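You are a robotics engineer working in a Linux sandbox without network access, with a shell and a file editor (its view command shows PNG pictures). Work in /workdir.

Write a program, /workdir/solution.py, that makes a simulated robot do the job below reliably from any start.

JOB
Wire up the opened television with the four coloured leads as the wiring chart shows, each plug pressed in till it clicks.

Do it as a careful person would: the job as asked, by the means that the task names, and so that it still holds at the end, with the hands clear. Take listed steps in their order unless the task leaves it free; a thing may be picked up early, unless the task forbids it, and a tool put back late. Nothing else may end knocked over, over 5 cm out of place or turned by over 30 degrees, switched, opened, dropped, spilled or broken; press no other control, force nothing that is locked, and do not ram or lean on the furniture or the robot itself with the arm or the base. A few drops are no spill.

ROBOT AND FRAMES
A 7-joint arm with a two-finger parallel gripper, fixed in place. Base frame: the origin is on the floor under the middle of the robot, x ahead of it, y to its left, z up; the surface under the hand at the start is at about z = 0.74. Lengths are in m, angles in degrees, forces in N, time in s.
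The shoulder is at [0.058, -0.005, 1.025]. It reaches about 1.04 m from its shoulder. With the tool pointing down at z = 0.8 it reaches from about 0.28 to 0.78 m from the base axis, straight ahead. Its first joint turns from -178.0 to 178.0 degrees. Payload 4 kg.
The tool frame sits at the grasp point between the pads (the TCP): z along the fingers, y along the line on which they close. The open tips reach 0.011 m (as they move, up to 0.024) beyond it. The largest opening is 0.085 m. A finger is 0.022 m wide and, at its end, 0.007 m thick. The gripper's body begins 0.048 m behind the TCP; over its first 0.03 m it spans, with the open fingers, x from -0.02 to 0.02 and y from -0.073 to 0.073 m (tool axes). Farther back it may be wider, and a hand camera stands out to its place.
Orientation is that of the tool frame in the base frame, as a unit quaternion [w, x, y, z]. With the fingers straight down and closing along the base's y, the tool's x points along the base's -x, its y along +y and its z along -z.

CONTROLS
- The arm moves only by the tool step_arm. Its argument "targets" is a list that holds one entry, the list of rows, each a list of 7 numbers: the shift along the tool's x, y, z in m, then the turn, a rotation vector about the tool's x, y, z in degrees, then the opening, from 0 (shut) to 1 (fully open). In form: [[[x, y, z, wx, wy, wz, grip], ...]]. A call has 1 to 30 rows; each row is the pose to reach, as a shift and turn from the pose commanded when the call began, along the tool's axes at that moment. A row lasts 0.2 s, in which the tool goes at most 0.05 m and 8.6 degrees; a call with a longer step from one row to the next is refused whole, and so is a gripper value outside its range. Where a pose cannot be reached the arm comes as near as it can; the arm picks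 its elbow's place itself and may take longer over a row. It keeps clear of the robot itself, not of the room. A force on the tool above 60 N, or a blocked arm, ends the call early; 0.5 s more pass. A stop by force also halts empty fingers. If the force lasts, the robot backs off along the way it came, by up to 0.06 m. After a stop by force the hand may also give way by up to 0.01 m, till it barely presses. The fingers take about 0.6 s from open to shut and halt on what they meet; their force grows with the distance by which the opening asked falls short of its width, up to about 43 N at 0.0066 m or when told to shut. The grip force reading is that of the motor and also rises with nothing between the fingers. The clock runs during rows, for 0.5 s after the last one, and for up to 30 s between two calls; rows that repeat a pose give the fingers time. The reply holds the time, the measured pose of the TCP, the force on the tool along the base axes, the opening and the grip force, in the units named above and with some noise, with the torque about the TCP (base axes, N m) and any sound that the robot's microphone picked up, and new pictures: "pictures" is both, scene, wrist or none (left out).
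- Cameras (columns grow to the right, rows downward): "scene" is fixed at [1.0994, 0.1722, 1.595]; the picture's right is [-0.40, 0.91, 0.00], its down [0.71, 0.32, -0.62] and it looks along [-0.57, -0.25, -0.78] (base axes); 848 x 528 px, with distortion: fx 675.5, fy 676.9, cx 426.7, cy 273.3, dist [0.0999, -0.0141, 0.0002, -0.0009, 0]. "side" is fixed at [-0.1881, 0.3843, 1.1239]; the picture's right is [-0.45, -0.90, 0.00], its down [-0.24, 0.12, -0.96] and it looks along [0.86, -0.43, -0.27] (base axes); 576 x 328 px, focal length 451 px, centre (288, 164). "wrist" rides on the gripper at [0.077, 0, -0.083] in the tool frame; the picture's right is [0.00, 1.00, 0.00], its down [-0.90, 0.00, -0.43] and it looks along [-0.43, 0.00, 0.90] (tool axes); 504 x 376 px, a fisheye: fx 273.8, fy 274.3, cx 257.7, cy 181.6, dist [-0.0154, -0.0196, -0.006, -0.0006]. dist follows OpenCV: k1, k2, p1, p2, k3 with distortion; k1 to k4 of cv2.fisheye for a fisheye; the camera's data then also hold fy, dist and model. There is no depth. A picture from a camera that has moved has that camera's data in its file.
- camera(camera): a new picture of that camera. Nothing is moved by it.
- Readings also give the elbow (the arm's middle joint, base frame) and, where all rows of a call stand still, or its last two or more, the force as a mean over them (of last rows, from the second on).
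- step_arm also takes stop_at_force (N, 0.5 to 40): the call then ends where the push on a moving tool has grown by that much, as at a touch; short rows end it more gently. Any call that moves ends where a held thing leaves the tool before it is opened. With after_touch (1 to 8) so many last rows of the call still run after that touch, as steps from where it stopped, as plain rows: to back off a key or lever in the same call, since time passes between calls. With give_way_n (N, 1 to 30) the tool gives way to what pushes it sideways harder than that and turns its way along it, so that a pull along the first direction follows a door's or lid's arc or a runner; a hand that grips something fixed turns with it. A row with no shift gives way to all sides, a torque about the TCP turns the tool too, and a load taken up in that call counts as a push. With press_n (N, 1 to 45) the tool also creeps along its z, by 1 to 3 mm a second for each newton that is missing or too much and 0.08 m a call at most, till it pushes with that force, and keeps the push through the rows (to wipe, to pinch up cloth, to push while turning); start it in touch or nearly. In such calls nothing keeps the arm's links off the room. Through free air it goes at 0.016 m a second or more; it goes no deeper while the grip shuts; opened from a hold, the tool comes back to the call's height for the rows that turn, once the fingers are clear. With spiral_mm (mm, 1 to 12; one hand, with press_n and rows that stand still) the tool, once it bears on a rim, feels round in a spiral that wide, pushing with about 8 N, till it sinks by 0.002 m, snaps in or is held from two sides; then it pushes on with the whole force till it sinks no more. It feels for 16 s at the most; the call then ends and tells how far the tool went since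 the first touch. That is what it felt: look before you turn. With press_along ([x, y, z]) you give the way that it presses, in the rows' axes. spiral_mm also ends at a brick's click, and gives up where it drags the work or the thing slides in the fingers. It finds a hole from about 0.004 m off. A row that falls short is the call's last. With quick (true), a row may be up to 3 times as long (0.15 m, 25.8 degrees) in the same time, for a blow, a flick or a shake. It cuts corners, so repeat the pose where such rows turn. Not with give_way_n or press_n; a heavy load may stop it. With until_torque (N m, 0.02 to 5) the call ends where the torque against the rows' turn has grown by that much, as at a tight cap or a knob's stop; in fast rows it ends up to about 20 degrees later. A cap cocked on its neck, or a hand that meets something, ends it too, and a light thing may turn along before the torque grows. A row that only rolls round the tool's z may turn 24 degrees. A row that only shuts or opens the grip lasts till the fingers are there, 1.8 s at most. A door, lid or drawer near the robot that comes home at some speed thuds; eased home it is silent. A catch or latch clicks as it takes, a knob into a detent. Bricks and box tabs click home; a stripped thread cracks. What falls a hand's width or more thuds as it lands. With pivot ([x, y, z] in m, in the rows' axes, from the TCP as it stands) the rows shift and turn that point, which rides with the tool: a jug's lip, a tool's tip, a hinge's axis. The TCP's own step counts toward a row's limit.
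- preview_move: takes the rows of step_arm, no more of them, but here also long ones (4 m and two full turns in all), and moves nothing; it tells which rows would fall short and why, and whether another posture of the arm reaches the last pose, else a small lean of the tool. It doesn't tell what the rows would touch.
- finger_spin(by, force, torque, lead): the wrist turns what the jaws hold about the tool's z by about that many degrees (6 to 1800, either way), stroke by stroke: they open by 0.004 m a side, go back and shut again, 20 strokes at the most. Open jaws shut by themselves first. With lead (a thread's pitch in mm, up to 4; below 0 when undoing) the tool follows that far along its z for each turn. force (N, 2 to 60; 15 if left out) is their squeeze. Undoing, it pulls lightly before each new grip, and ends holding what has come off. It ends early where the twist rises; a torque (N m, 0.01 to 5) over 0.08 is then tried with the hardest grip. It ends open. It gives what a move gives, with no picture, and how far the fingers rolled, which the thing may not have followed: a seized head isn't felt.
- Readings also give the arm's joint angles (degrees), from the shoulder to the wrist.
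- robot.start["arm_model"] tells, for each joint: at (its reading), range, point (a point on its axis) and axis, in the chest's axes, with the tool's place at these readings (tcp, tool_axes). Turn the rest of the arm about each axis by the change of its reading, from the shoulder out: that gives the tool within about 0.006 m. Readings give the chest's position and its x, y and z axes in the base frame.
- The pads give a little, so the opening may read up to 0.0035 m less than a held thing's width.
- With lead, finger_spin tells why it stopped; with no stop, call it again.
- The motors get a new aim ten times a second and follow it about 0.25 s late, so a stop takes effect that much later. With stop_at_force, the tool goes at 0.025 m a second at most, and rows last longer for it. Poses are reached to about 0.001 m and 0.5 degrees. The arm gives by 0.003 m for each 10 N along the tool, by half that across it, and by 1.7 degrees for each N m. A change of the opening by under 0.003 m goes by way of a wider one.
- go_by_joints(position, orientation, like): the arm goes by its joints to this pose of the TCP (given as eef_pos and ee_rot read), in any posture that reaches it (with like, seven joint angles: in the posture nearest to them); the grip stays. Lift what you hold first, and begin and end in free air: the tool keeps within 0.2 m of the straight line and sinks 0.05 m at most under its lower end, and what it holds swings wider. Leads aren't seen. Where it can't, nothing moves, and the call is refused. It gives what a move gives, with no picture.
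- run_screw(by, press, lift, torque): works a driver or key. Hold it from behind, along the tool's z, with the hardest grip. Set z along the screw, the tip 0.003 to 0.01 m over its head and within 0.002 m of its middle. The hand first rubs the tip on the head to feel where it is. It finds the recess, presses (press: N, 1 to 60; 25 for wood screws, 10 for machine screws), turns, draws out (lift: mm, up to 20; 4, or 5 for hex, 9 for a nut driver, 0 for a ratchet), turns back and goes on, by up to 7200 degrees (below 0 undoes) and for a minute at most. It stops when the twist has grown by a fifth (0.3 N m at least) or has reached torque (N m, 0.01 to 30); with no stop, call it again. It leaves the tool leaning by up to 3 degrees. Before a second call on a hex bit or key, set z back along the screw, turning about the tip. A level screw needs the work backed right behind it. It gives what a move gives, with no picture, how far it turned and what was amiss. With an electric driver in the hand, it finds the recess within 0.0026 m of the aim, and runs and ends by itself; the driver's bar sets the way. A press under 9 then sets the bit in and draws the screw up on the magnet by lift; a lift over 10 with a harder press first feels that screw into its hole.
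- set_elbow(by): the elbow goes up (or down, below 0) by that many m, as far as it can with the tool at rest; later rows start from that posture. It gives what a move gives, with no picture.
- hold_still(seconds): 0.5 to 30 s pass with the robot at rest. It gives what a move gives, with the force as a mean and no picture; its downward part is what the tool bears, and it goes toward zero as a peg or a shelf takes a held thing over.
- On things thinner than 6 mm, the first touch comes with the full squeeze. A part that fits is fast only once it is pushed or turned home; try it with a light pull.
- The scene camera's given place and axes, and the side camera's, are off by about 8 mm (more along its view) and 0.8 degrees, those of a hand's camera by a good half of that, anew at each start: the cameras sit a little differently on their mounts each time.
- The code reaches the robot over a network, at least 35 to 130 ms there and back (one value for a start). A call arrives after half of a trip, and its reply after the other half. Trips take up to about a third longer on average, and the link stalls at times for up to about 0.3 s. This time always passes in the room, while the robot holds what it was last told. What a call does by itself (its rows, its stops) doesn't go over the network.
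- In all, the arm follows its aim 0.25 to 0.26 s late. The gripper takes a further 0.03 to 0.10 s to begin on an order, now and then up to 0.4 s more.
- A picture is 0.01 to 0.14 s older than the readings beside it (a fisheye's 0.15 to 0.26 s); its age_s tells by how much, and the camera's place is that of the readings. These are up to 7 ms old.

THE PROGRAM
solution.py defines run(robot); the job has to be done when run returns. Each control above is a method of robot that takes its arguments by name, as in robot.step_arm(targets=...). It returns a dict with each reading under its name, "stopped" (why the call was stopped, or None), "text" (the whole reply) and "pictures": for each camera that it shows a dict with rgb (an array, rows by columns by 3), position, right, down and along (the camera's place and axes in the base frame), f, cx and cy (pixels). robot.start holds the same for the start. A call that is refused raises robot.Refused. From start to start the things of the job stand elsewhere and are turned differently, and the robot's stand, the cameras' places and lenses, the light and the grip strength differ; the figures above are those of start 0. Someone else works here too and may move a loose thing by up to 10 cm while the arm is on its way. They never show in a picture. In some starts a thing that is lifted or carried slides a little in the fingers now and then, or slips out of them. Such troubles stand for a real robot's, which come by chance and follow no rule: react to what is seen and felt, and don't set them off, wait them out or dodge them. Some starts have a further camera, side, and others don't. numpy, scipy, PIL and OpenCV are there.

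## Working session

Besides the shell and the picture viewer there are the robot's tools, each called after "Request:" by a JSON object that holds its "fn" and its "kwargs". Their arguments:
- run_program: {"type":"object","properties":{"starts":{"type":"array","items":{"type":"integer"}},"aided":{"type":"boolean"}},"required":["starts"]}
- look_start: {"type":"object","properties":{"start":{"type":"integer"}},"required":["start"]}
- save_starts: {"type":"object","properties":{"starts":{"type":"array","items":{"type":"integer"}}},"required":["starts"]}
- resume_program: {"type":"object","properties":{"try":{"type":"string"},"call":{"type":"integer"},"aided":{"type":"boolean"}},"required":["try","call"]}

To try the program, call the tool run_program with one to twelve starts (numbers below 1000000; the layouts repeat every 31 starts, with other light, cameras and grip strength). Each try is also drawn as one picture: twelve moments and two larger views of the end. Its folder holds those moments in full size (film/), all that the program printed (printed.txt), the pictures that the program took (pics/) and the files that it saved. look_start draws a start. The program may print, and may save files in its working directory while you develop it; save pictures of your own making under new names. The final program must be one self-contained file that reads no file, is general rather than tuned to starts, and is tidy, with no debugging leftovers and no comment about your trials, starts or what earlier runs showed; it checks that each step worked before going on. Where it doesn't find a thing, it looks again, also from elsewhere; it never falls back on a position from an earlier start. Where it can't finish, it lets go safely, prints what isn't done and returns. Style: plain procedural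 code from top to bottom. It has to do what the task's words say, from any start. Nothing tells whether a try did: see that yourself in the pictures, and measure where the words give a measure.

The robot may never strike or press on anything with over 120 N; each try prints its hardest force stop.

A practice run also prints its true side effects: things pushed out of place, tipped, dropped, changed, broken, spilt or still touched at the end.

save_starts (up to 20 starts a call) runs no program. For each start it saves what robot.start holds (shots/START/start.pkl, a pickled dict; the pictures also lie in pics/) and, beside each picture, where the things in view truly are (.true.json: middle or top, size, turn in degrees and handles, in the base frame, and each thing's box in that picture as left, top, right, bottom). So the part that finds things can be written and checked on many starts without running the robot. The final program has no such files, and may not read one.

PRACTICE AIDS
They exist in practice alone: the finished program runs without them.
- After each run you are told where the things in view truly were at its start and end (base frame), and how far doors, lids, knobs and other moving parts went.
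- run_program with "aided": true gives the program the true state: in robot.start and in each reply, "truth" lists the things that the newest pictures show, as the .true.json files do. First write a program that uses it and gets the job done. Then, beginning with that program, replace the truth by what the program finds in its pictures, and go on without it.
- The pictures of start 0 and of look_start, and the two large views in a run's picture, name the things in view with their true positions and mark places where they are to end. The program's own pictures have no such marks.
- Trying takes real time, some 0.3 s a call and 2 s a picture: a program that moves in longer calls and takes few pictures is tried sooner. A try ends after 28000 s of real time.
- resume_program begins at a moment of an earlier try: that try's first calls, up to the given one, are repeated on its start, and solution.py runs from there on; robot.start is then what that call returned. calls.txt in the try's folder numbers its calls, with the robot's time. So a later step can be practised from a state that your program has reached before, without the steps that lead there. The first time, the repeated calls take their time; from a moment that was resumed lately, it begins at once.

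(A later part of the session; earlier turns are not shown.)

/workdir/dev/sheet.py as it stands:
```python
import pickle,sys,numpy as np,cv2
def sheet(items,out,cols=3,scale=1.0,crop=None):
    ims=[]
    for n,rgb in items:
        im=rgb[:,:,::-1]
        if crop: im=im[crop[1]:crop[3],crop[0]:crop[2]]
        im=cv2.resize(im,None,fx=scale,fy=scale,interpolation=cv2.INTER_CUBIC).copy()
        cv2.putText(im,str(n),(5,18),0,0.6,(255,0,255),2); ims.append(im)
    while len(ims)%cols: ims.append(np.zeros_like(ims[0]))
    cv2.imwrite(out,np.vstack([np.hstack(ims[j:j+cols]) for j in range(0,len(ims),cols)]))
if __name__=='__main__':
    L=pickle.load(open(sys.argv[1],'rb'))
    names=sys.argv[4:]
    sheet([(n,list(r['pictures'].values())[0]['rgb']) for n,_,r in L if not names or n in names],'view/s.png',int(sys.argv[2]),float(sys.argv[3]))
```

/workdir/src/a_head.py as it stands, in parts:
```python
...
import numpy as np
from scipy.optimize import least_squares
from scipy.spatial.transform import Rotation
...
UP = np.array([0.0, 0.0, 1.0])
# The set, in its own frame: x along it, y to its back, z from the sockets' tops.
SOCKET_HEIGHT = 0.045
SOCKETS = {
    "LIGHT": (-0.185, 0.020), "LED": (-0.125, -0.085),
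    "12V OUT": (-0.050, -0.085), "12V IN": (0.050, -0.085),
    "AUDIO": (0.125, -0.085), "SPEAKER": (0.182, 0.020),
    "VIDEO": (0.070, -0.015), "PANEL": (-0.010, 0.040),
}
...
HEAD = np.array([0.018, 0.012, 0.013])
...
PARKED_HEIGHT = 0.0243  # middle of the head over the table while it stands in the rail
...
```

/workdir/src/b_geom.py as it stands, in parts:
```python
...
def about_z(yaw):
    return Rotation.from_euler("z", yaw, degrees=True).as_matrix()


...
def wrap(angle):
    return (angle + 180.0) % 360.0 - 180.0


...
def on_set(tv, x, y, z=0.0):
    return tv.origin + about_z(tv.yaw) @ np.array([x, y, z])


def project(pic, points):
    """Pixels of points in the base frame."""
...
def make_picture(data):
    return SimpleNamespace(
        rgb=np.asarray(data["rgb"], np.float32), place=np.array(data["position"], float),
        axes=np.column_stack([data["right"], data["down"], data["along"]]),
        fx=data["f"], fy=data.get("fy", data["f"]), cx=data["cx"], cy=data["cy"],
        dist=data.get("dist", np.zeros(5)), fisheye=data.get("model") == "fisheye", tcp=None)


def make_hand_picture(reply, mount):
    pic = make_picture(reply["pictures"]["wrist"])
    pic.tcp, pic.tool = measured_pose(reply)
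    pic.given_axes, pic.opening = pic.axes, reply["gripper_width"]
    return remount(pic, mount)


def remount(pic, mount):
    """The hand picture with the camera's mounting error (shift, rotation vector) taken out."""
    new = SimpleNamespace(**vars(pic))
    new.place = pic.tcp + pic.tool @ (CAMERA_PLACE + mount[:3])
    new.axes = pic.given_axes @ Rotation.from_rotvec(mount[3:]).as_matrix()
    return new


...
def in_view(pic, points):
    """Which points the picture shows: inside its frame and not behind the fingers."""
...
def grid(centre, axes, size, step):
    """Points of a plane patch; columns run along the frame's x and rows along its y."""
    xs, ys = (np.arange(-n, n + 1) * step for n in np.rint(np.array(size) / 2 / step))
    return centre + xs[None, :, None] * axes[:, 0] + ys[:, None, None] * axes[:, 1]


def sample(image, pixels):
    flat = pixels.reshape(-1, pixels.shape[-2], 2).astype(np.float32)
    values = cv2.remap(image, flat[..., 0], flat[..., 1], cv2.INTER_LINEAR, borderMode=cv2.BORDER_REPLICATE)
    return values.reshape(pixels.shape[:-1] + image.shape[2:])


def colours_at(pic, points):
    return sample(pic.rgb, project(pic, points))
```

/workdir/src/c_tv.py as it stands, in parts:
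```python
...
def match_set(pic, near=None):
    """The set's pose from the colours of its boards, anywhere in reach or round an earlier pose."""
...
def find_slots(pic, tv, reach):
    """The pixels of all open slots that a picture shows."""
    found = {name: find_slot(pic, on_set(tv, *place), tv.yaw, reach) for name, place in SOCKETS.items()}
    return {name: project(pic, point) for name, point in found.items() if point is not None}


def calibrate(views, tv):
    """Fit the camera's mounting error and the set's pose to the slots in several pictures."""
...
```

Request:
{"fn": "run_program", "kwargs": {"starts": [5,12,14,15,19,23,25,27], "aided": true}}

```text
start 5: the program ran to its end; ended at 22 s after 7 calls; force stops 0; side effects: none; picture: runs/005_start5/film.png
truly, at the start (base frame, m): orange lead middle [0.747, 0.057, 0.747]; orange plug middle [0.774, -0.015, 0.758], turned 180.0 degrees; orange plug middle [0.721, -0.015, 0.758], turned -180.0 degrees; red lead middle [0.623, 0.057, 0.747]; red plug middle [0.649, -0.015, 0.758], turned 180.0 degrees; red plug middle [0.596, -0.015, 0.758], turned -180.0 degrees; blue lead middle [0.498, 0.057, 0.747]; blue plug middle [0.524, -0.015, 0.758], turned 180.0 degrees; blue plug middle [0.471, -0.015, 0.758], turned -180.0 degrees; yellow lead middle [0.372, 0.057, 0.747]; yellow plug middle [0.399, -0.015, 0.758], turned 180.0 degrees; yellow plug middle [0.346, -0.015, 0.758], turned -180.0 degrees
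truly, at the end (base frame, m): orange lead middle [0.747, 0.057, 0.747]; orange plug middle [0.774, -0.015, 0.758], turned 180.0 degrees; orange plug middle [0.721, -0.015, 0.758], turned -180.0 degrees; red lead middle [0.623, 0.057, 0.747]; red plug middle [0.649, -0.015, 0.758], turned 180.0 degrees; red plug middle [0.596, -0.015, 0.758], turned -180.0 degrees; blue lead middle [0.498, 0.057, 0.747]; blue plug middle [0.524, -0.015, 0.758], turned 180.0 degrees; blue plug middle [0.471, -0.015, 0.758], turned -180.0 degrees; yellow lead middle [0.372, 0.057, 0.747]; yellow plug middle [0.399, -0.015, 0.758], turned 180.0 degrees; yellow plug middle [0.346, -0.015, 0.758], turned -180.0 degrees; opened television middle [0.576, -0.213, 0.762], turned 177.0 degrees
namespace(origin=array([ 0.584, -0.206,  0.785]), yaw=np.float64(178.0), score=0.7700399160385132)
[-14.4, 34.3, 6.7, 60.8, -3.8, 85.0, 108.4]
[24.7, 39.6, 48.5, 77.6, -29.3, 75.7, -67.7]
namespace(origin=array([ 0.572, -0.203,  0.785]), yaw=np.float64(177.0), score=0.821635901927948) ['LIGHT', 'LED', '12V OUT', '12V IN', 'AUDIO', 'SPEAKER', 'VIDEO', 'PANEL']
namespace(origin=array([ 0.586, -0.208,  0.785]), yaw=np.float64(178.0), score=0.7884347438812256) ['LIGHT', 'LED', '12V OUT', 'PANEL']
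namespace(origin=array([ 0.581, -0.223,  0.785]), yaw=np.float64(177.0), score=0.7985162734985352) ['LIGHT', 'LED', '12V OUT', '12V IN', 'AUDIO', 'SPEAKER', 'VIDEO', 'PANEL']
(array([-0.00721588,  0.00328809,  0.00024845, -0.0084995 ,  0.00490991,
       -0.00128641]), namespace(origin=array([ 0.57594512, -0.21262229,  0.78068112]), yaw=177.3519952753285), 0.16946664012951237)

start 12: the program ran to its end; ended at 22 s after 7 calls; force stops 0; side effects: none; picture: runs/005_start12/film.png
truly, at the start (base frame, m): orange lead middle [0.747, 0.057, 0.747]; orange plug middle [0.774, -0.015, 0.758], turned 180.0 degrees; orange plug middle [0.721, -0.015, 0.758], turned -180.0 degrees; red lead middle [0.623, 0.057, 0.747]; red plug middle [0.649, -0.015, 0.758], turned 180.0 degrees; red plug middle [0.596, -0.015, 0.758], turned -180.0 degrees; blue lead middle [0.498, 0.057, 0.747]; blue plug middle [0.524, -0.015, 0.758], turned 180.0 degrees; blue plug middle [0.471, -0.015, 0.758], turned -180.0 degrees; yellow lead middle [0.372, 0.057, 0.747]; yellow plug middle [0.399, -0.015, 0.758], turned 180.0 degrees; yellow plug middle [0.346, -0.015, 0.758], turned -180.0 degrees
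truly, at the end (base frame, m): orange lead middle [0.747, 0.057, 0.747]; orange plug middle [0.774, -0.015, 0.758], turned 180.0 degrees; orange plug middle [0.721, -0.015, 0.758], turned -180.0 degrees; red lead middle [0.623, 0.057, 0.747]; red plug middle [0.649, -0.015, 0.758], turned 180.0 degrees; red plug middle [0.596, -0.015, 0.758], turned -180.0 degrees; blue lead middle [0.498, 0.057, 0.747]; blue plug middle [0.524, -0.015, 0.758], turned 180.0 degrees; blue plug middle [0.471, -0.015, 0.758], turned -180.0 degrees; yellow lead middle [0.372, 0.057, 0.747]; yellow plug middle [0.399, -0.015, 0.758], turned 180.0 degrees; yellow plug middle [0.346, -0.015, 0.758], turned -180.0 degrees; opened television middle [0.554, -0.202, 0.762], turned 176.0 degrees
namespace(origin=array([ 0.53 , -0.18 ,  0.785]), yaw=np.float64(175.0), score=0.6282760500907898)
[-21.6, 26.5, -8.0, 74.3, 3.3, 79.6, 99.1]
[20.0, 30.0, 29.9, 86.9, -15.6, 67.2, -82.2]
namespace(origin=array([ 0.553, -0.203,  0.785]), yaw=np.float64(175.0), score=0.7733637690544128) ['LED', '12V OUT', '12V IN', 'AUDIO', 'SPEAKER', 'VIDEO', 'PANEL']
namespace(origin=array([ 0.553, -0.2  ,  0.785]), yaw=np.float64(175.0), score=0.7606144547462463) ['LED', '12V OUT', 'PANEL']
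namespace(origin=array([ 0.553, -0.202,  0.785]), yaw=np.float64(175.0), score=0.7475932836532593) ['LED', '12V OUT', '12V IN', 'AUDIO', 'SPEAKER', 'VIDEO', 'PANEL']
(array([ 2.38640785e-03,  5.20053633e-05, -7.00131286e-03,  7.08885604e-04,
        2.00577600e-03, -1.40390759e-02]), namespace(origin=array([ 0.55319212, -0.2017244 ,  0.78129099]), yaw=175.77513327750916), 0.12401603970465658)

start 14: the program ran to its end; ended at 24 s after 7 calls; force stops 0; side effects: none; picture: runs/005_start14/film.png
truly, at the start (base frame, m): orange lead middle [0.594, 0.534, 0.747]; orange plug middle [0.664, 0.501, 0.758], turned -135.0 degrees; orange plug middle [0.627, 0.464, 0.758], turned -135.0 degrees; red lead middle [0.506, 0.446, 0.747]; red plug middle [0.575, 0.413, 0.758], turned -135.0 degrees; red plug middle [0.538, 0.376, 0.758], turned -135.0 degrees; blue lead middle [0.417, 0.357, 0.747]; blue plug middle [0.487, 0.324, 0.758], turned -135.0 degrees; blue plug middle [0.45, 0.288, 0.758], turned -135.0 degrees; yellow lead middle [0.329, 0.268, 0.747]; yellow plug middle [0.398, 0.236, 0.758], turned -135.0 degrees; yellow plug middle [0.362, 0.199, 0.758], turned -135.0 degrees; opened television middle [0.648, 0.2, 0.762], turned -134.0 degrees
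truly, at the end (base frame, m): orange lead middle [0.594, 0.534, 0.747]; orange plug middle [0.664, 0.501, 0.758], turned -135.0 degrees; orange plug middle [0.627, 0.464, 0.758], turned -135.0 degrees; red lead middle [0.506, 0.446, 0.747]; red plug middle [0.575, 0.413, 0.758], turned -135.0 degrees; red plug middle [0.538, 0.376, 0.758], turned -135.0 degrees; blue lead middle [0.417, 0.357, 0.747]; blue plug middle [0.487, 0.324, 0.758], turned -135.0 degrees; blue plug middle [0.45, 0.288, 0.758], turned -135.0 degrees; yellow lead middle [0.329, 0.268, 0.747]; yellow plug middle [0.398, 0.236, 0.758], turned -135.0 degrees; yellow plug middle [0.362, 0.199, 0.758], turned -135.0 degrees; opened television middle [0.648, 0.2, 0.762], turned -134.0 degrees
namespace(origin=array([0.654, 0.186, 0.785]), yaw=np.float64(-133.0), score=0.7403196692466736)
[26.0, 43.6, 15.2, 44.4, -10.5, 93.0, 121.7]
[60.6, 44.0, 52.7, 72.0, -34.2, 79.6, -53.2]
namespace(origin=array([0.646, 0.201, 0.785]), yaw=np.float64(-133.0), score=0.8236641883850098) ['LIGHT', 'LED', '12V OUT', '12V IN', 'AUDIO', 'SPEAKER', 'VIDEO', 'PANEL']
namespace(origin=array([0.651, 0.201, 0.785]), yaw=np.float64(-132.0), score=0.7900435924530029) ['LIGHT', 'PANEL']
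namespace(origin=array([0.651, 0.198, 0.785]), yaw=np.float64(-133.0), score=0.7896621227264404) ['LIGHT', 'SPEAKER', 'VIDEO', 'PANEL']
(array([-0.00304023,  0.00076156,  0.00079856,  0.00155212, -0.00447982,
        0.00679253]), namespace(origin=array([0.64808975, 0.19970208, 0.78068187]), yaw=-133.30670808054307), 0.08974211687794542)

start 15: the program ran to its end; ended at 31 s after 7 calls; force stops 0; side effects: none; picture: runs/005_start15/film.png
truly, at the start (base frame, m): orange lead middle [0.747, 0.057, 0.747]; orange plug middle [0.774, -0.015, 0.758], turned 180.0 degrees; orange plug middle [0.721, -0.015, 0.758], turned -180.0 degrees; red lead middle [0.623, 0.057, 0.747]; red plug middle [0.649, -0.015, 0.758], turned 180.0 degrees; red plug middle [0.596, -0.015, 0.758], turned -180.0 degrees; blue lead middle [0.498, 0.057, 0.747]; blue plug middle [0.524, -0.015, 0.758], turned 180.0 degrees; blue plug middle [0.471, -0.015, 0.758], turned -180.0 degrees; yellow lead middle [0.372, 0.057, 0.747]; yellow plug middle [0.399, -0.015, 0.758], turned 180.0 degrees; yellow plug middle [0.346, -0.015, 0.758], turned -180.0 degrees; opened television middle [0.544, -0.195, 0.762], turned -179.0 degrees; wiring chart middle [0.585, -0.451, 0.873], turned 179.0 degrees
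truly, at the end (base frame, m): orange lead middle [0.747, 0.057, 0.747]; orange plug middle [0.774, -0.015, 0.758], turned 180.0 degrees; orange plug middle [0.721, -0.015, 0.758], turned -180.0 degrees; red lead middle [0.623, 0.057, 0.747]; red plug middle [0.649, -0.015, 0.758], turned 180.0 degrees; red plug middle [0.596, -0.015, 0.758], turned -180.0 degrees; blue lead middle [0.498, 0.057, 0.747]; blue plug middle [0.524, -0.015, 0.758], turned 180.0 degrees; blue plug middle [0.471, -0.015, 0.758], turned -180.0 degrees; yellow lead middle [0.372, 0.057, 0.747]; yellow plug middle [0.399, -0.015, 0.758], turned 180.0 degrees; yellow plug middle [0.346, -0.015, 0.758], turned -180.0 degrees; opened television middle [0.544, -0.195, 0.762], turned -179.0 degrees
namespace(origin=array([ 0.56 , -0.168,  0.785]), yaw=np.float64(-178.0), score=0.7883878350257874)
[-18.3, 29.4, -6.6, 69.4, 3.3, 81.4, 103.7]
[23.5, 31.5, 33.7, 86.0, -18.1, 67.9, -75.0]
namespace(origin=array([ 0.547, -0.196,  0.785]), yaw=np.float64(-179.0), score=0.7544810175895691) ['LED', '12V OUT', '12V IN', 'AUDIO', 'SPEAKER', 'VIDEO']
namespace(origin=array([ 0.543, -0.196,  0.785]), yaw=np.float64(-178.0), score=0.7216114401817322) ['LIGHT', 'LED', '12V OUT', 'PANEL']
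namespace(origin=array([ 0.543, -0.193,  0.785]), yaw=np.float64(-179.0), score=0.7444791197776794) ['LED', '12V OUT', '12V IN', 'AUDIO', 'SPEAKER', 'VIDEO', 'PANEL']
(array([ 0.00261814, -0.0027902 , -0.00653371,  0.00168122,  0.00061779,
        0.00653376]), namespace(origin=array([ 0.54279753, -0.19493767,  0.78156125]), yaw=-178.84781836782108), 0.12410876322752529)

start 19: the program ran to its end; ended at 31 s after 7 calls; force stops 0; side effects: none; picture: runs/005_start19/film.png
truly, at the start (base frame, m): orange lead middle [0.747, 0.157, 0.747]; orange plug middle [0.774, 0.085, 0.758], turned 180.0 degrees; orange plug middle [0.721, 0.085, 0.758], turned -180.0 degrees; red lead middle [0.623, 0.157, 0.747]; red plug middle [0.649, 0.085, 0.758], turned 180.0 degrees; red plug middle [0.596, 0.085, 0.758], turned -180.0 degrees; blue lead middle [0.498, 0.157, 0.747]; blue plug middle [0.524, 0.085, 0.758], turned 180.0 degrees; blue plug middle [0.471, 0.085, 0.758], turned -180.0 degrees; yellow lead middle [0.372, 0.157, 0.747]; yellow plug middle [0.399, 0.085, 0.758], turned 180.0 degrees; yellow plug middle [0.346, 0.085, 0.758], turned -180.0 degrees; opened television middle [0.506, -0.089, 0.762], turned -179.0 degrees; wiring chart middle [0.522, -0.421, 0.873], turned 178.0 degrees
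truly, at the end (base frame, m): orange lead middle [0.747, 0.157, 0.747]; orange plug middle [0.774, 0.085, 0.758], turned 180.0 degrees; orange plug middle [0.721, 0.085, 0.758], turned -180.0 degrees; red lead middle [0.623, 0.157, 0.747]; red plug middle [0.649, 0.085, 0.758], turned 180.0 degrees; red plug middle [0.596, 0.085, 0.758], turned -180.0 degrees; blue lead middle [0.498, 0.157, 0.747]; blue plug middle [0.524, 0.085, 0.758], turned 180.0 degrees; blue plug middle [0.471, 0.085, 0.758], turned -180.0 degrees; yellow lead middle [0.372, 0.157, 0.747]; yellow plug middle [0.399, 0.085, 0.758], turned 180.0 degrees; yellow plug middle [0.346, 0.085, 0.758], turned -180.0 degrees; opened television middle [0.506, -0.089, 0.762], turned -179.0 degrees
namespace(origin=array([ 0.484, -0.078,  0.785]), yaw=np.float64(-179.0), score=0.74161297082901)
[-8.5, 17.2, -4.3, 88.1, 1.3, 75.0, 94.9]
[26.4, 22.6, 16.4, 96.6, -7.1, 61.9, -96.8]
namespace(origin=array([ 0.506, -0.083,  0.785]), yaw=np.float64(-178.0), score=0.7994722127914429) ['LIGHT', 'LED', '12V IN', 'AUDIO', 'SPEAKER', 'VIDEO', 'PANEL']
namespace(origin=array([ 0.511, -0.088,  0.785]), yaw=np.float64(-178.0), score=0.7927349805831909) ['LED', '12V OUT', '12V IN', 'PANEL']
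namespace(origin=array([ 0.506, -0.093,  0.785]), yaw=np.float64(-178.0), score=0.7777084112167358) ['LIGHT', 'LED', '12V OUT', '12V IN', 'AUDIO', 'SPEAKER', 'VIDEO']
(array([-0.00444035,  0.00077809,  0.00045256, -0.00013573, -0.00328547,
        0.01160228]), namespace(origin=array([ 0.50552725, -0.08892709,  0.78120247]), yaw=-179.0854247628618), 0.10601288365987212)

start 23: the program ran to its end; ended at 21 s after 7 calls; force stops 0; side effects: none; picture: runs/005_start23/film.png
truly, at the start (base frame, m): orange lead middle [-0.007, 0.747, 0.747]; orange plug middle [0.065, 0.773, 0.758], turned -90.0 degrees; orange plug middle [0.065, 0.721, 0.758], turned -90.0 degrees; red lead middle [-0.007, 0.623, 0.747]; red plug middle [0.065, 0.648, 0.758], turned -90.0 degrees; red plug middle [0.065, 0.596, 0.758], turned -90.0 degrees; blue lead middle [-0.007, 0.498, 0.747]; blue plug middle [0.065, 0.523, 0.758], turned -90.0 degrees; blue plug middle [0.065, 0.471, 0.758], turned -90.0 degrees; yellow lead middle [-0.007, 0.372, 0.747]; yellow plug middle [0.065, 0.398, 0.758], turned -90.0 degrees; yellow plug middle [0.065, 0.346, 0.758], turned -90.0 degrees; opened television middle [0.255, 0.575, 0.762], turned -95.0 degrees
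truly, at the end (base frame, m): orange lead middle [-0.007, 0.747, 0.747]; orange plug middle [0.065, 0.773, 0.758], turned -90.0 degrees; orange plug middle [0.065, 0.721, 0.758], turned -90.0 degrees; red lead middle [-0.007, 0.623, 0.747]; red plug middle [0.065, 0.648, 0.758], turned -90.0 degrees; red plug middle [0.065, 0.596, 0.758], turned -90.0 degrees; blue lead middle [-0.007, 0.498, 0.747]; blue plug middle [0.065, 0.523, 0.758], turned -90.0 degrees; blue plug middle [0.065, 0.471, 0.758], turned -90.0 degrees; yellow lead middle [-0.007, 0.372, 0.747]; yellow plug middle [0.065, 0.398, 0.758], turned -90.0 degrees; yellow plug middle [0.065, 0.346, 0.758], turned -90.0 degrees; opened television middle [0.255, 0.575, 0.762], turned -95.0 degrees
namespace(origin=array([0.258, 0.592, 0.785]), yaw=np.float64(-94.0), score=0.7562241554260254)
[78.6, 45.8, 10.9, 39.6, -7.8, 95.1, 104.4]
[109.7, 50.7, 51.5, 57.3, -37.2, 86.4, -72.6]
namespace(origin=array([0.25 , 0.57 , 0.785]), yaw=np.float64(-95.0), score=0.8030976057052612) ['LIGHT', 'LED', '12V OUT', '12V IN', 'AUDIO', 'SPEAKER', 'VIDEO', 'PANEL']
namespace(origin=array([0.25 , 0.584, 0.785]), yaw=np.float64(-95.0), score=0.7475135922431946) ['LIGHT', 'LED', '12V OUT', 'PANEL']
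namespace(origin=array([0.262, 0.584, 0.785]), yaw=np.float64(-95.0), score=0.7824256420135498) ['LIGHT', 'LED', '12V OUT', '12V IN', 'AUDIO', 'SPEAKER', 'VIDEO', 'PANEL']
(array([-0.00565645,  0.00575308, -0.00343029,  0.0027892 ,  0.00081278,
        0.01203302]), namespace(origin=array([0.25498399, 0.57529696, 0.78060465]), yaw=-95.55312807054534), 0.19256983235282835)

start 25: the program ran to its end; ended at 22 s after 7 calls; force stops 0; side effects: none; picture: runs/005_start25/film.png
truly, at the start (base frame, m): orange lead middle [0.558, 0.569, 0.747]; orange plug middle [0.628, 0.536, 0.758], turned -135.0 degrees; orange plug middle [0.591, 0.5, 0.758], turned -135.0 degrees; red lead middle [0.47, 0.481, 0.747]; red plug middle [0.54, 0.448, 0.758], turned -135.0 degrees; red plug middle [0.503, 0.411, 0.758], turned -135.0 degrees; blue lead middle [0.382, 0.392, 0.747]; blue plug middle [0.451, 0.36, 0.758], turned -135.0 degrees; blue plug middle [0.415, 0.323, 0.758], turned -135.0 degrees; yellow lead middle [0.293, 0.304, 0.747]; yellow plug middle [0.363, 0.271, 0.758], turned -135.0 degrees; yellow plug middle [0.326, 0.234, 0.758], turned -135.0 degrees
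truly, at the end (base frame, m): orange lead middle [0.558, 0.569, 0.747]; orange plug middle [0.628, 0.536, 0.758], turned -135.0 degrees; orange plug middle [0.591, 0.5, 0.758], turned -135.0 degrees; red lead middle [0.47, 0.481, 0.747]; red plug middle [0.54, 0.448, 0.758], turned -135.0 degrees; red plug middle [0.503, 0.411, 0.758], turned -135.0 degrees; blue lead middle [0.382, 0.392, 0.747]; blue plug middle [0.451, 0.36, 0.758], turned -135.0 degrees; blue plug middle [0.415, 0.323, 0.758], turned -135.0 degrees; yellow lead middle [0.293, 0.304, 0.747]; yellow plug middle [0.363, 0.271, 0.758], turned -135.0 degrees; yellow plug middle [0.326, 0.234, 0.758], turned -135.0 degrees; opened television middle [0.588, 0.263, 0.762], turned -136.0 degrees
namespace(origin=array([0.58 , 0.264, 0.785]), yaw=np.float64(-135.0), score=0.7917607426643372)
[35.4, 37.8, 11.0, 54.9, -6.8, 87.9, 108.3]
[71.7, 44.0, 52.2, 71.7, -33.8, 79.7, -66.8]
namespace(origin=array([0.587, 0.265, 0.785]), yaw=np.float64(-136.0), score=0.8168426156044006) ['LIGHT', 'LED', '12V IN', 'AUDIO', 'SPEAKER', 'VIDEO', 'PANEL']
namespace(origin=array([0.592, 0.264, 0.785]), yaw=np.float64(-135.0), score=0.7981839179992676) ['LIGHT', 'LED', '12V OUT', 'PANEL']
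namespace(origin=array([0.59 , 0.261, 0.785]), yaw=np.float64(-136.0), score=0.801133930683136) ['LIGHT', 'LED', '12V OUT', '12V IN', 'AUDIO', 'SPEAKER', 'VIDEO', 'PANEL']
(array([-0.00167971, -0.00419574,  0.00045185, -0.00198188,  0.00904873,
        0.00664953]), namespace(origin=array([0.58833734, 0.26267623, 0.78137672]), yaw=-135.92176664314414), 0.1828127823922927)

start 27: the program ran to its end; ended at 23 s after 7 calls; force stops 0; side effects: none; picture: runs/005_start27/film.png
truly, at the start (base frame, m): orange lead middle [0.523, 0.604, 0.747]; orange plug middle [0.593, 0.572, 0.758], turned -135.0 degrees; orange plug middle [0.556, 0.535, 0.758], turned -135.0 degrees; red lead middle [0.435, 0.516, 0.747]; red plug middle [0.504, 0.483, 0.758], turned -135.0 degrees; red plug middle [0.468, 0.447, 0.758], turned -135.0 degrees; blue lead middle [0.347, 0.428, 0.747]; blue plug middle [0.416, 0.395, 0.758], turned -135.0 degrees; blue plug middle [0.379, 0.358, 0.758], turned -135.0 degrees; yellow lead middle [0.258, 0.339, 0.747]; yellow plug middle [0.328, 0.307, 0.758], turned -135.0 degrees; yellow plug middle [0.291, 0.27, 0.758], turned -135.0 degrees; opened television middle [0.535, 0.253, 0.762], turned -137.0 degrees; wiring chart middle [0.775, 0.112, 0.873], turned -134.0 degrees
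truly, at the end (base frame, m): orange lead middle [0.523, 0.604, 0.747]; orange plug middle [0.593, 0.572, 0.758], turned -135.0 degrees; orange plug middle [0.556, 0.535, 0.758], turned -135.0 degrees; red lead middle [0.435, 0.516, 0.747]; red plug middle [0.504, 0.483, 0.758], turned -135.0 degrees; red plug middle [0.468, 0.447, 0.758], turned -135.0 degrees; blue lead middle [0.347, 0.428, 0.747]; blue plug middle [0.416, 0.395, 0.758], turned -135.0 degrees; blue plug middle [0.379, 0.358, 0.758], turned -135.0 degrees; yellow lead middle [0.258, 0.339, 0.747]; yellow plug middle [0.328, 0.307, 0.758], turned -135.0 degrees; yellow plug middle [0.291, 0.27, 0.758], turned -135.0 degrees; opened television middle [0.535, 0.253, 0.762], turned -137.0 degrees
namespace(origin=array([0.544, 0.258, 0.785]), yaw=np.float64(-137.0), score=0.7340545058250427)
[38.8, 32.8, 12.9, 63.8, -6.8, 84.2, 106.1]
[76.2, 41.2, 52.8, 77.4, -32.6, 76.9, -70.1]
namespace(origin=array([0.534, 0.253, 0.785]), yaw=np.float64(-137.0), score=0.8204618692398071) ['LIGHT', 'LED', '12V IN', 'AUDIO', 'SPEAKER', 'VIDEO', 'PANEL']
namespace(origin=array([0.536, 0.256, 0.785]), yaw=np.float64(-136.0), score=0.7851017117500305) ['LIGHT', 'PANEL']
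namespace(origin=array([0.537, 0.255, 0.785]), yaw=np.float64(-136.0), score=0.7955520153045654) ['LIGHT', '12V IN', 'AUDIO', 'SPEAKER', 'VIDEO', 'PANEL']
(array([-0.00080236,  0.00165349,  0.00237486, -0.00309347, -0.00086868,
        0.00189549]), namespace(origin=array([0.53488788, 0.25356588, 0.78235034]), yaw=-136.57577129671873), 0.18917668838463436)
```

```bash
cd /workdir && sed -i 's/^SOCKET_HEIGHT = 0.045/SOCKET_HEIGHT = 0.041/' src/a_head.py && cat > dev/t6.py <<'E'
import sys,pickle; sys.path.insert(0,'dev')
from sheet import sheet
it=[]
for k in (0,4):
  for s in [5,12,14,15,19,23,25,27]:
    L=[r for n,a,r in pickle.load(open(f'runs/005_start{s}/log.pkl','rb'))[1:] if r.get('pictures')]
    it.append((s,L[k]['pictures']['wrist']['rgb']))
    if k==0: print([t for t in L[0]['truth'] if 'chart' in t['name']])
sheet(it,'view/s.png',4,0.9)
E
python3 dev/t6.py
```

```text
[{'name': 'wiring chart', 'centre': [0.59, -0.497, 0.873], 'size': [0.42, 0.2, 0.265], 'yaw': 172.0, 'tilt': 0, 'foot_top_z': [0.74, 1.005]}]
[{'name': 'wiring chart', 'centre': [0.66, -0.484, 0.873], 'size': [0.42, 0.2, 0.265], 'yaw': 174.0, 'tilt': 0, 'foot_top_z': [0.74, 1.005]}]
[{'name': 'wiring chart', 'centre': [0.874, 0.042, 0.873], 'size': [0.42, 0.2, 0.265], 'yaw': -130.0, 'tilt': 0, 'foot_top_z': [0.74, 1.005]}]
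[{'name': 'wiring chart', 'centre': [0.585, -0.451, 0.873], 'size': [0.42, 0.2, 0.265], 'yaw': 179.0, 'tilt': 0, 'foot_top_z': [0.74, 1.005]}]
[{'name': 'wiring chart', 'centre': [0.522, -0.421, 0.873], 'size': [0.42, 0.2, 0.265], 'yaw': 178.0, 'tilt': 0, 'foot_top_z': [0.74, 1.005]}]
[{'name': 'wiring chart', 'centre': [0.562, 0.559, 0.873], 'size': [0.42, 0.2, 0.265], 'yaw': -87.0, 'tilt': 0, 'foot_top_z': [0.74, 1.005]}]
[{'name': 'wiring chart', 'centre': [0.861, 0.118, 0.873], 'size': [0.42, 0.2, 0.265], 'yaw': -140.0, 'tilt': 0, 'foot_top_z': [0.74, 1.005]}]
[{'name': 'wiring chart', 'centre': [0.775, 0.112, 0.873], 'size': [0.42, 0.2, 0.265], 'yaw': -134.0, 'tilt': 0, 'foot_top_z': [0.74, 1.005]}]
```

View /workdir/view/s.png

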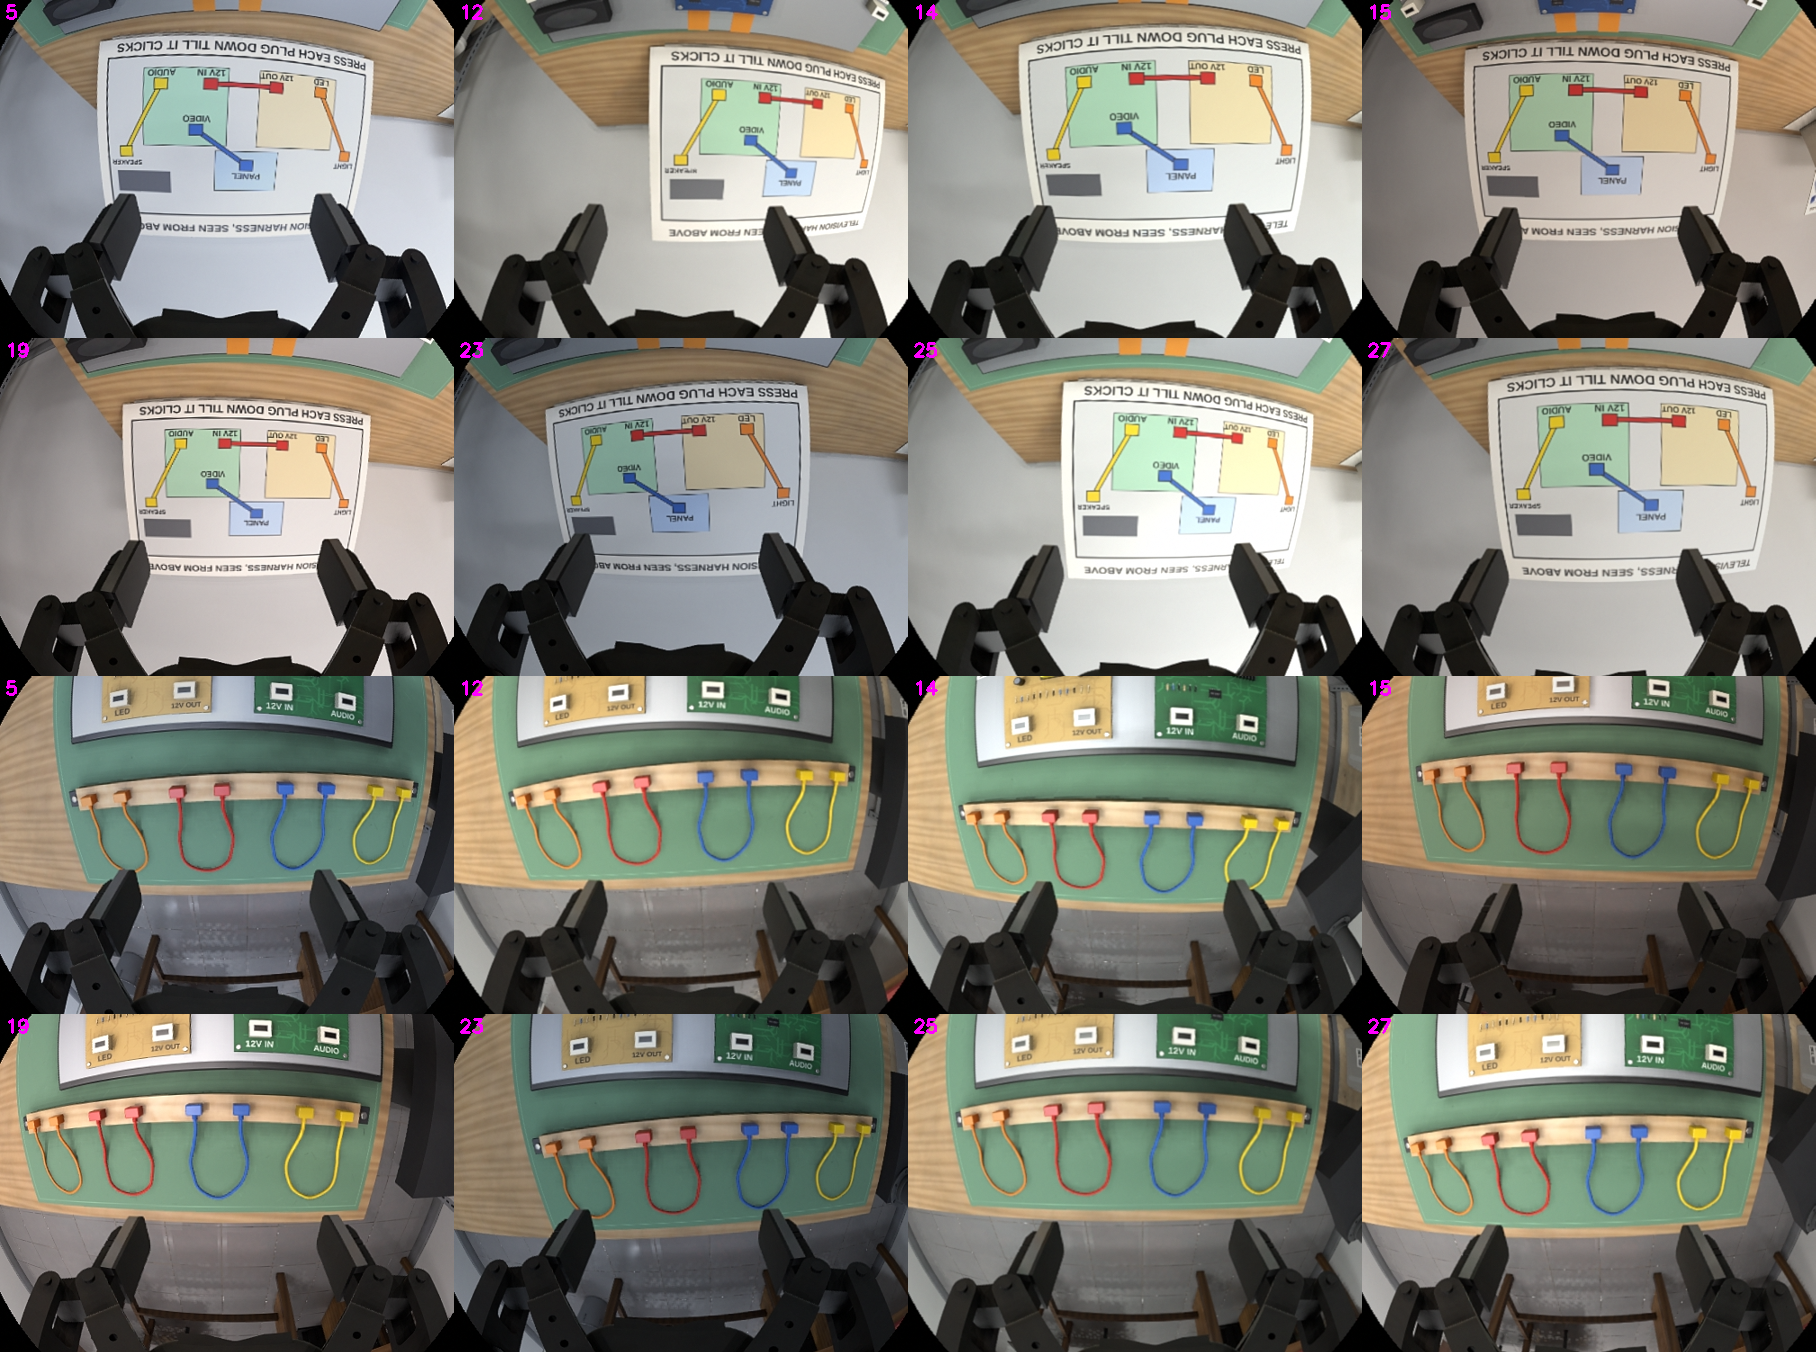

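```bash
cd /workdir && cat > src/d_colour.py <<'E'


# ---------------------------------------------------------------- colours and the chart

HUES = {"red": (359, 13), "orange": (25, 11), "yellow": (51, 12), "blue": (220, 22)}  # middle, half width


def colourness(rgb, white, colour):
    """From 0 to 1: how purely pixels show a lead's colour in light of the given white."""
    balanced = (rgb * (white.mean() / white)).astype(np.float32)
    hue, _, value = np.moveaxis(cv2.cvtColor(balanced, cv2.COLOR_RGB2HSV), -1, 0)
    middle, half = HUES[colour]
    window = np.clip(2.0 - 1.5 * np.abs(wrap(hue - middle)) / half, 0, 1)
    return (window * (value - balanced.min(-1)) / (value + 12)).astype(np.float32)


def white_of_sockets(pic, tv):
    """The colour of the light, from the rims of the sockets."""
    rim = [on_set(tv, x + dx, y + dy) for x, y in SOCKETS.values() for dx in (-0.004, 0.004) for dy in (-0.006, 0.006)]
    colours = colours_at(pic, np.array(rim)[in_view(pic, rim)])
    shares = colours / colours.sum(-1, keepdims=True)
    return np.median(shares, 0) / np.array([1.0, 0.99, 0.93])


def opened(image, width, height):
    return cv2.morphologyEx(image, cv2.MORPH_OPEN, np.ones((int(height) | 1, int(width) | 1), np.uint8))


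def strongest_blobs(image, count, radius):
    """(height, row, column) of the highest separate peaks."""
    image, peaks = cv2.GaussianBlur(image, (0, 0), radius / 6), []
    for _ in range(count):
        row, col = np.unravel_index(image.argmax(), image.shape)
        peaks.append((float(image[row, col]), row, col))
        cv2.circle(image, (int(col), int(row)), int(radius), 0, -1)
    return peaks


def read_chart(pic, tv):
    """For each colour the two sockets that the chart joins, or None if it can't be read."""
    step = 0.0015
    axes = about_z(tv.yaw) @ Rotation.from_euler("x", 62, degrees=True).as_matrix()
    points = grid(on_set(tv, 0, 0.27, 0.09), axes, (1.0, 0.6), step)
    rgb, seen = colours_at(pic, points), in_view(pic, points)
    if seen.mean() < 0.05:
        return None
    darkest = rgb.min(-1) * seen
    paper = np.percentile(darkest[seen], 90)
    white = np.median(rgb[darkest >= paper], 0)
    on_paper = cv2.blur((darkest > 0.5 * paper).astype(np.float32), (31, 31)) > 0.5
    marks, colours = [], []
    for colour in HUES:
        squares = colourness(rgb, white, colour) * seen
        squares = (opened(squares, 7, 7) - opened(squares, 21, 21)) * on_paper
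        for height, row, col in strongest_blobs(squares, 2, 20):
            if height < 0.15:
                return None
            marks.append((col, row))
            colours.append(colour)

    # The chart is a plan of the set: its marks have to fall on the sockets.
    marks, plan = np.array(marks, float), np.array(list(SOCKETS.values()))
    scaled = (marks - marks.mean(0)) / marks.std(0) * plan.std(0) + plan.mean(0)
    _, order = linear_sum_assignment(((scaled[:, None] - plan) ** 2).sum(-1))
    warp, _ = cv2.findHomography(marks, plan[order])
    if warp is None or np.abs(cv2.perspectiveTransform(marks[None], warp)[0] - plan[order]).max() > 0.008:
        return None
    names = list(SOCKETS)
    return {colour: [names[k] for k, c in zip(order, colours) if c == colour] for colour in HUES}
E
sed -i 's/^from scipy.optimize import least_squares/from scipy.optimize import least_squares, linear_sum_assignment/' src/a_head.py
cat > src/e_plug.py <<'E'


# ---------------------------------------------------------------- finding plugs

def head_outline():
    """Sample points of the head's edges and faces, with the faces' outward normals."""
    axes, along = np.eye(3), np.linspace(-0.75, 0.75, 6)
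    edges, sides, faces, normals = [], [], [], []
    for k in range(3):
        a, b = axes[k - 1], axes[k - 2]
        for sign in (-1, 1):
            faces.append([sign * axes[k] + u * a + v * b for u in along[::2] + 0.15 for v in along[::2] + 0.15])
            normals.append(sign * axes[k])
            for other in (-1, 1):
                edges.append([sign * a + other * b + u * axes[k] for u in along])
                sides.append([sign * a, other * b])
    return np.array(edges) * HEAD / 2, np.array(sides), np.array(faces) * HEAD / 2, np.array(normals)


def head_scores(pic, layers, places, turns):
    """How well each pose of a plug's head explains the edges and the colour in a picture."""
    edges, sides, faces, normals = head_outline()
    eye = np.einsum("nji,nj->ni", turns, pic.place - places)

    def facing(normal):
        return (eye @ normal.T - np.abs(normal) @ HEAD / 2) / np.linalg.norm(eye, axis=1)[:, None]

    def pixels(points):
        return project(pic, places[:, None, None] + np.einsum("nij,ekj->neki", turns, points))

    first, second = facing(sides[:, 0]), facing(sides[:, 1])
    line = pixels(edges)
    run_of = line[:, :, -1] - line[:, :, 0]
    length = np.linalg.norm(run_of, axis=-1) + 1e-9
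    across = run_of[..., ::-1] * (1, -1) / length[..., None]
    outward = (across * (line.mean(2) - project(pic, places)[:, None])).sum(-1, keepdims=True)
    across = (across * np.sign(outward))[:, :, None]
    jump = (sample(layers, line - 0.7 * across) - sample(layers, line + 0.7 * across)).mean(2)
    shown = np.maximum(first, second) > 0
    rim = length * shown * (np.minimum(first, second) < 0.1)
    weight = np.where(rim > 0, rim, 0.5 * length * shown)
    contrast = (np.sqrt(np.linalg.norm(jump[..., :3], axis=-1)) * weight).sum(1) / weight.sum(1)

    area = np.maximum(facing(normals), 0)
    inside = (sample(layers, pixels(faces))[..., 3].mean(2) * area).sum(1) / area.sum(1)
    outside = (sample(layers, line + 2.5 * across)[..., 3].mean(2) * rim).sum(1) / rim.sum(1)
    return contrast + 0.5 * (inside - outside), inside


def picture_layers(pic, white, colour):
    """Log colours for the edges and, as a fourth layer, the lead's colour."""
    return cv2.GaussianBlur(np.dstack([np.log(pic.rgb + 12), colourness(pic.rgb, white, colour)]), (0, 0), 0.6)


def fit_head(pics, white, colour, place, turn, spread, count=1200):
    """The head's pose near a guess; spread is the search width along (m) and about (degrees) its own axes."""
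    layers = [picture_layers(pic, white, colour) for pic in pics]
    random, spread = np.random.default_rng(0), np.array(spread, float)
    trials = random.uniform(-1, 1, (count, 6)) * spread
    for round_ in range(7):
        places = place + trials[:, :3] @ turn.T
        turns = turn @ Rotation.from_rotvec(trials[:, 3:], degrees=True).as_matrix()
        scores, insides = np.mean([head_scores(p, l, places, turns) for p, l in zip(pics, layers)], 0)
        best = np.argsort(-scores)[:12]
        result = SimpleNamespace(place=places[best[0]], turn=turns[best[0]], score=scores[best[0]],
                                 inside=insides[best[0]])
        nearby = trials[best].repeat(25, 0) + random.normal(size=(300, 6)) * spread * 0.15 * 0.6 ** round_
        trials = np.clip(np.vstack([trials[best], nearby]), -spread, spread)
    return result


def find_parked_plugs(pic, tv, white):
    """For each colour the places of its two plugs in the rail, and the rail's yaw; or None."""
    step, axes = 0.001, about_z(tv.yaw)
    centre = on_set(tv, 0, -0.24)
    centre[2] = tv.origin[2] - SOCKET_HEIGHT + PARKED_HEIGHT + HEAD[2] / 2
    points = grid(centre, axes, (0.76, 0.22), step)
    rgb, seen = colours_at(pic, points), in_view(pic, points)
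    plugs = {}
    for colour in HUES:
        heads = colourness(rgb, white, colour) * seen
        heads = opened(heads, 11, 7) - opened(heads, 45, 7)
        plugs[colour] = []
        for height, row, col in strongest_blobs(heads, 2, 25):
            fit = fit_head([pic], white, colour, points[row, col] - HEAD[2] / 2 * UP, axes, (0.009, 0.007, 0, 0, 0, 0))
            if height < 0.08 or fit.inside < 0.3:
                return None
            plugs[colour].append(fit.place)
    places = np.array([place for pair in plugs.values() for place in pair])
    along, across = ((places - places.mean(0)) @ axes)[:, :2].T
    slope = along @ across / (along @ along)
    if np.abs(across - slope * along).max() > 0.004:
        return None
    return plugs, tv.yaw + np.degrees(np.arctan(slope))
E
cat > dev/lib.py <<'E'
import pickle,glob,sys,time,json
sys.path.insert(0,'/workdir/dev')
from sheet import sheet
exec(''.join(open(f).read() for f in sorted(glob.glob('/workdir/src/[a-z]_*.py'))))
def loadlog(d): return pickle.load(open(f'/workdir/runs/{d}/log.pkl','rb'))
def wrists(L): return [r for n,a,r in L[1:] if r.get('pictures') and 'wrist' in r['pictures'] and 'eef_pos' in r]
def draw_head(pic,fits,half=40,scale=4):
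    c=project(pic,fits[0].place); x0,y0=int(c[0])-half,int(c[1])-half
    im=cv2.warpAffine(pic.rgb.astype(np.uint8),np.array([[scale,0,-x0*scale],[0,scale,-y0*scale]],float),(2*half*scale,2*half*scale),flags=cv2.INTER_CUBIC)
    e,s,f,n=head_outline()
    for fit in fits:
        eye=fit.turn.T@(pic.place-fit.place)
        for k in range(12):
            if max(eye@s[k,j]-np.abs(s[k,j])@HEAD/2 for j in (0,1))>0:
                for p in project(pic,fit.place+e[k]@fit.turn.T): cv2.circle(im,(int(round((p[0]-x0)*scale)),int(round((p[1]-y0)*scale))),1,(0,255,255),-1)
    return im
E
cat > dev/t7.py <<'E'
exec(open('dev/lib.py').read())
for s in [5,12,14,15,19,23,25,27]:
    L=loadlog(f'005_start{s}'); W=wrists(L)
    P=[make_hand_picture(r,np.zeros(6)) for r in W]
    tv=match_set(make_picture(L[0][2]['pictures']['scene']))
    ch=read_chart(P[0],tv); chs=[read_chart(make_picture(L[0][2]['pictures'][c]),tv)==ch for c in ('scene','side')]
    views=[]
    for p in P[1:]:
        t=match_set(p,tv) if p is not P[-1] else t; views.append((p,find_slots(p,t,0.008)))
    m,tv,e=calibrate(views,t)
    P=[remount(p,m) for p in P]
    white=white_of_sockets(P[3],tv)
    t0=time.time(); res=find_parked_plugs(P[4],tv,white)
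    T=np.array([t['centre'] for t in W[4]['truth'] if 'plug' in t['name']])
    print(s,ch and {k:sorted(v) for k,v in ch.items()},chs,round(tv.origin[2],4),np.round(white/white.mean(),2),round(time.time()-t0,1))
    if res:
        Q=np.array([p for v in res[0].values() for p in v]); E_=np.array([q-T[np.linalg.norm(T-q,axis=1).argmin()] for q in Q])@about_z(tv.yaw)
        print('   yaw',round(res[1],2),np.round(E_[:,0]*1000,1),np.round(E_[:,1]*1000,1))
E
python3 dev/t7.py
```

```text
5 {'red': ['12V IN', '12V OUT'], 'orange': ['LED', 'LIGHT'], 'yellow': ['AUDIO', 'SPEAKER'], 'blue': ['PANEL', 'VIDEO']} [True, True] 0.7802 [0.97 0.99 1.04] 2.3
   yaw 180.04 [-0.   0.2  1.2 -0.3 -0.8  0.3 -0.5  0.4] [-0.7  0.1  0.4  0.2  0.3  0.3  0.7  0. ]
12 {'red': ['12V IN', '12V OUT'], 'orange': ['LED', 'LIGHT'], 'yellow': ['AUDIO', 'SPEAKER'], 'blue': ['PANEL', 'VIDEO']} [False, False] 0.7808 [0.98 0.99 1.04] 1.8
   yaw 179.88 [-0.7  0.3  1.2  0.3 -0.6  0.6 -0.3  0.7] [-0.2 -0.1  0.2  1.2 -0.4 -0.2 -0.2 -0.3]
14 {'red': ['12V IN', '12V OUT'], 'orange': ['LED', 'LIGHT'], 'yellow': ['AUDIO', 'SPEAKER'], 'blue': ['PANEL', 'VIDEO']} [False, True] 0.7799 [0.97 1.   1.03] 1.0
15 {'red': ['12V IN', '12V OUT'], 'orange': ['LED', 'LIGHT'], 'yellow': ['AUDIO', 'SPEAKER'], 'blue': ['PANEL', 'VIDEO']} [True, False] 0.7811 [1.03 0.99 0.98] 0.9
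19 {'red': ['12V IN', '12V OUT'], 'orange': ['LED', 'LIGHT'], 'yellow': ['AUDIO', 'SPEAKER'], 'blue': ['PANEL', 'VIDEO']} [True, True] 0.7811 [0.97 0.98 1.04] 1.0
23 {'red': ['12V IN', '12V OUT'], 'orange': ['LED', 'LIGHT'], 'yellow': ['AUDIO', 'SPEAKER'], 'blue': ['PANEL', 'VIDEO']} [True, True] 0.7806 [0.96 0.99 1.05] 1.1
25 {'red': ['12V IN', '12V OUT'], 'orange': ['LED', 'LIGHT'], 'yellow': ['AUDIO', 'SPEAKER'], 'blue': ['PANEL', 'VIDEO']} [True, False] 0.7809 [0.97 0.98 1.04] 2.3
   yaw -135.03 [-0.5 -0.2  0.6  0.3 -1.3 -0.7  0.  -0.3] [1.2 1.  0.8 1.7 0.8 0.7 0.7 1.2]
27 {'red': ['12V IN', '12V OUT'], 'orange': ['LED', 'LIGHT'], 'yellow': ['AUDIO', 'SPEAKER'], 'blue': ['PANEL', 'VIDEO']} [False, False] 0.7815 [0.97 0.98 1.04] 2.4
   yaw -135.1 [-1.1 -0.1  4.2  2.9 -0.4 -0.1 -0.7 -0.1] [ 0.1 -0.2  2.1  0.3  0.4  0.4  0.3 -0.1]
```

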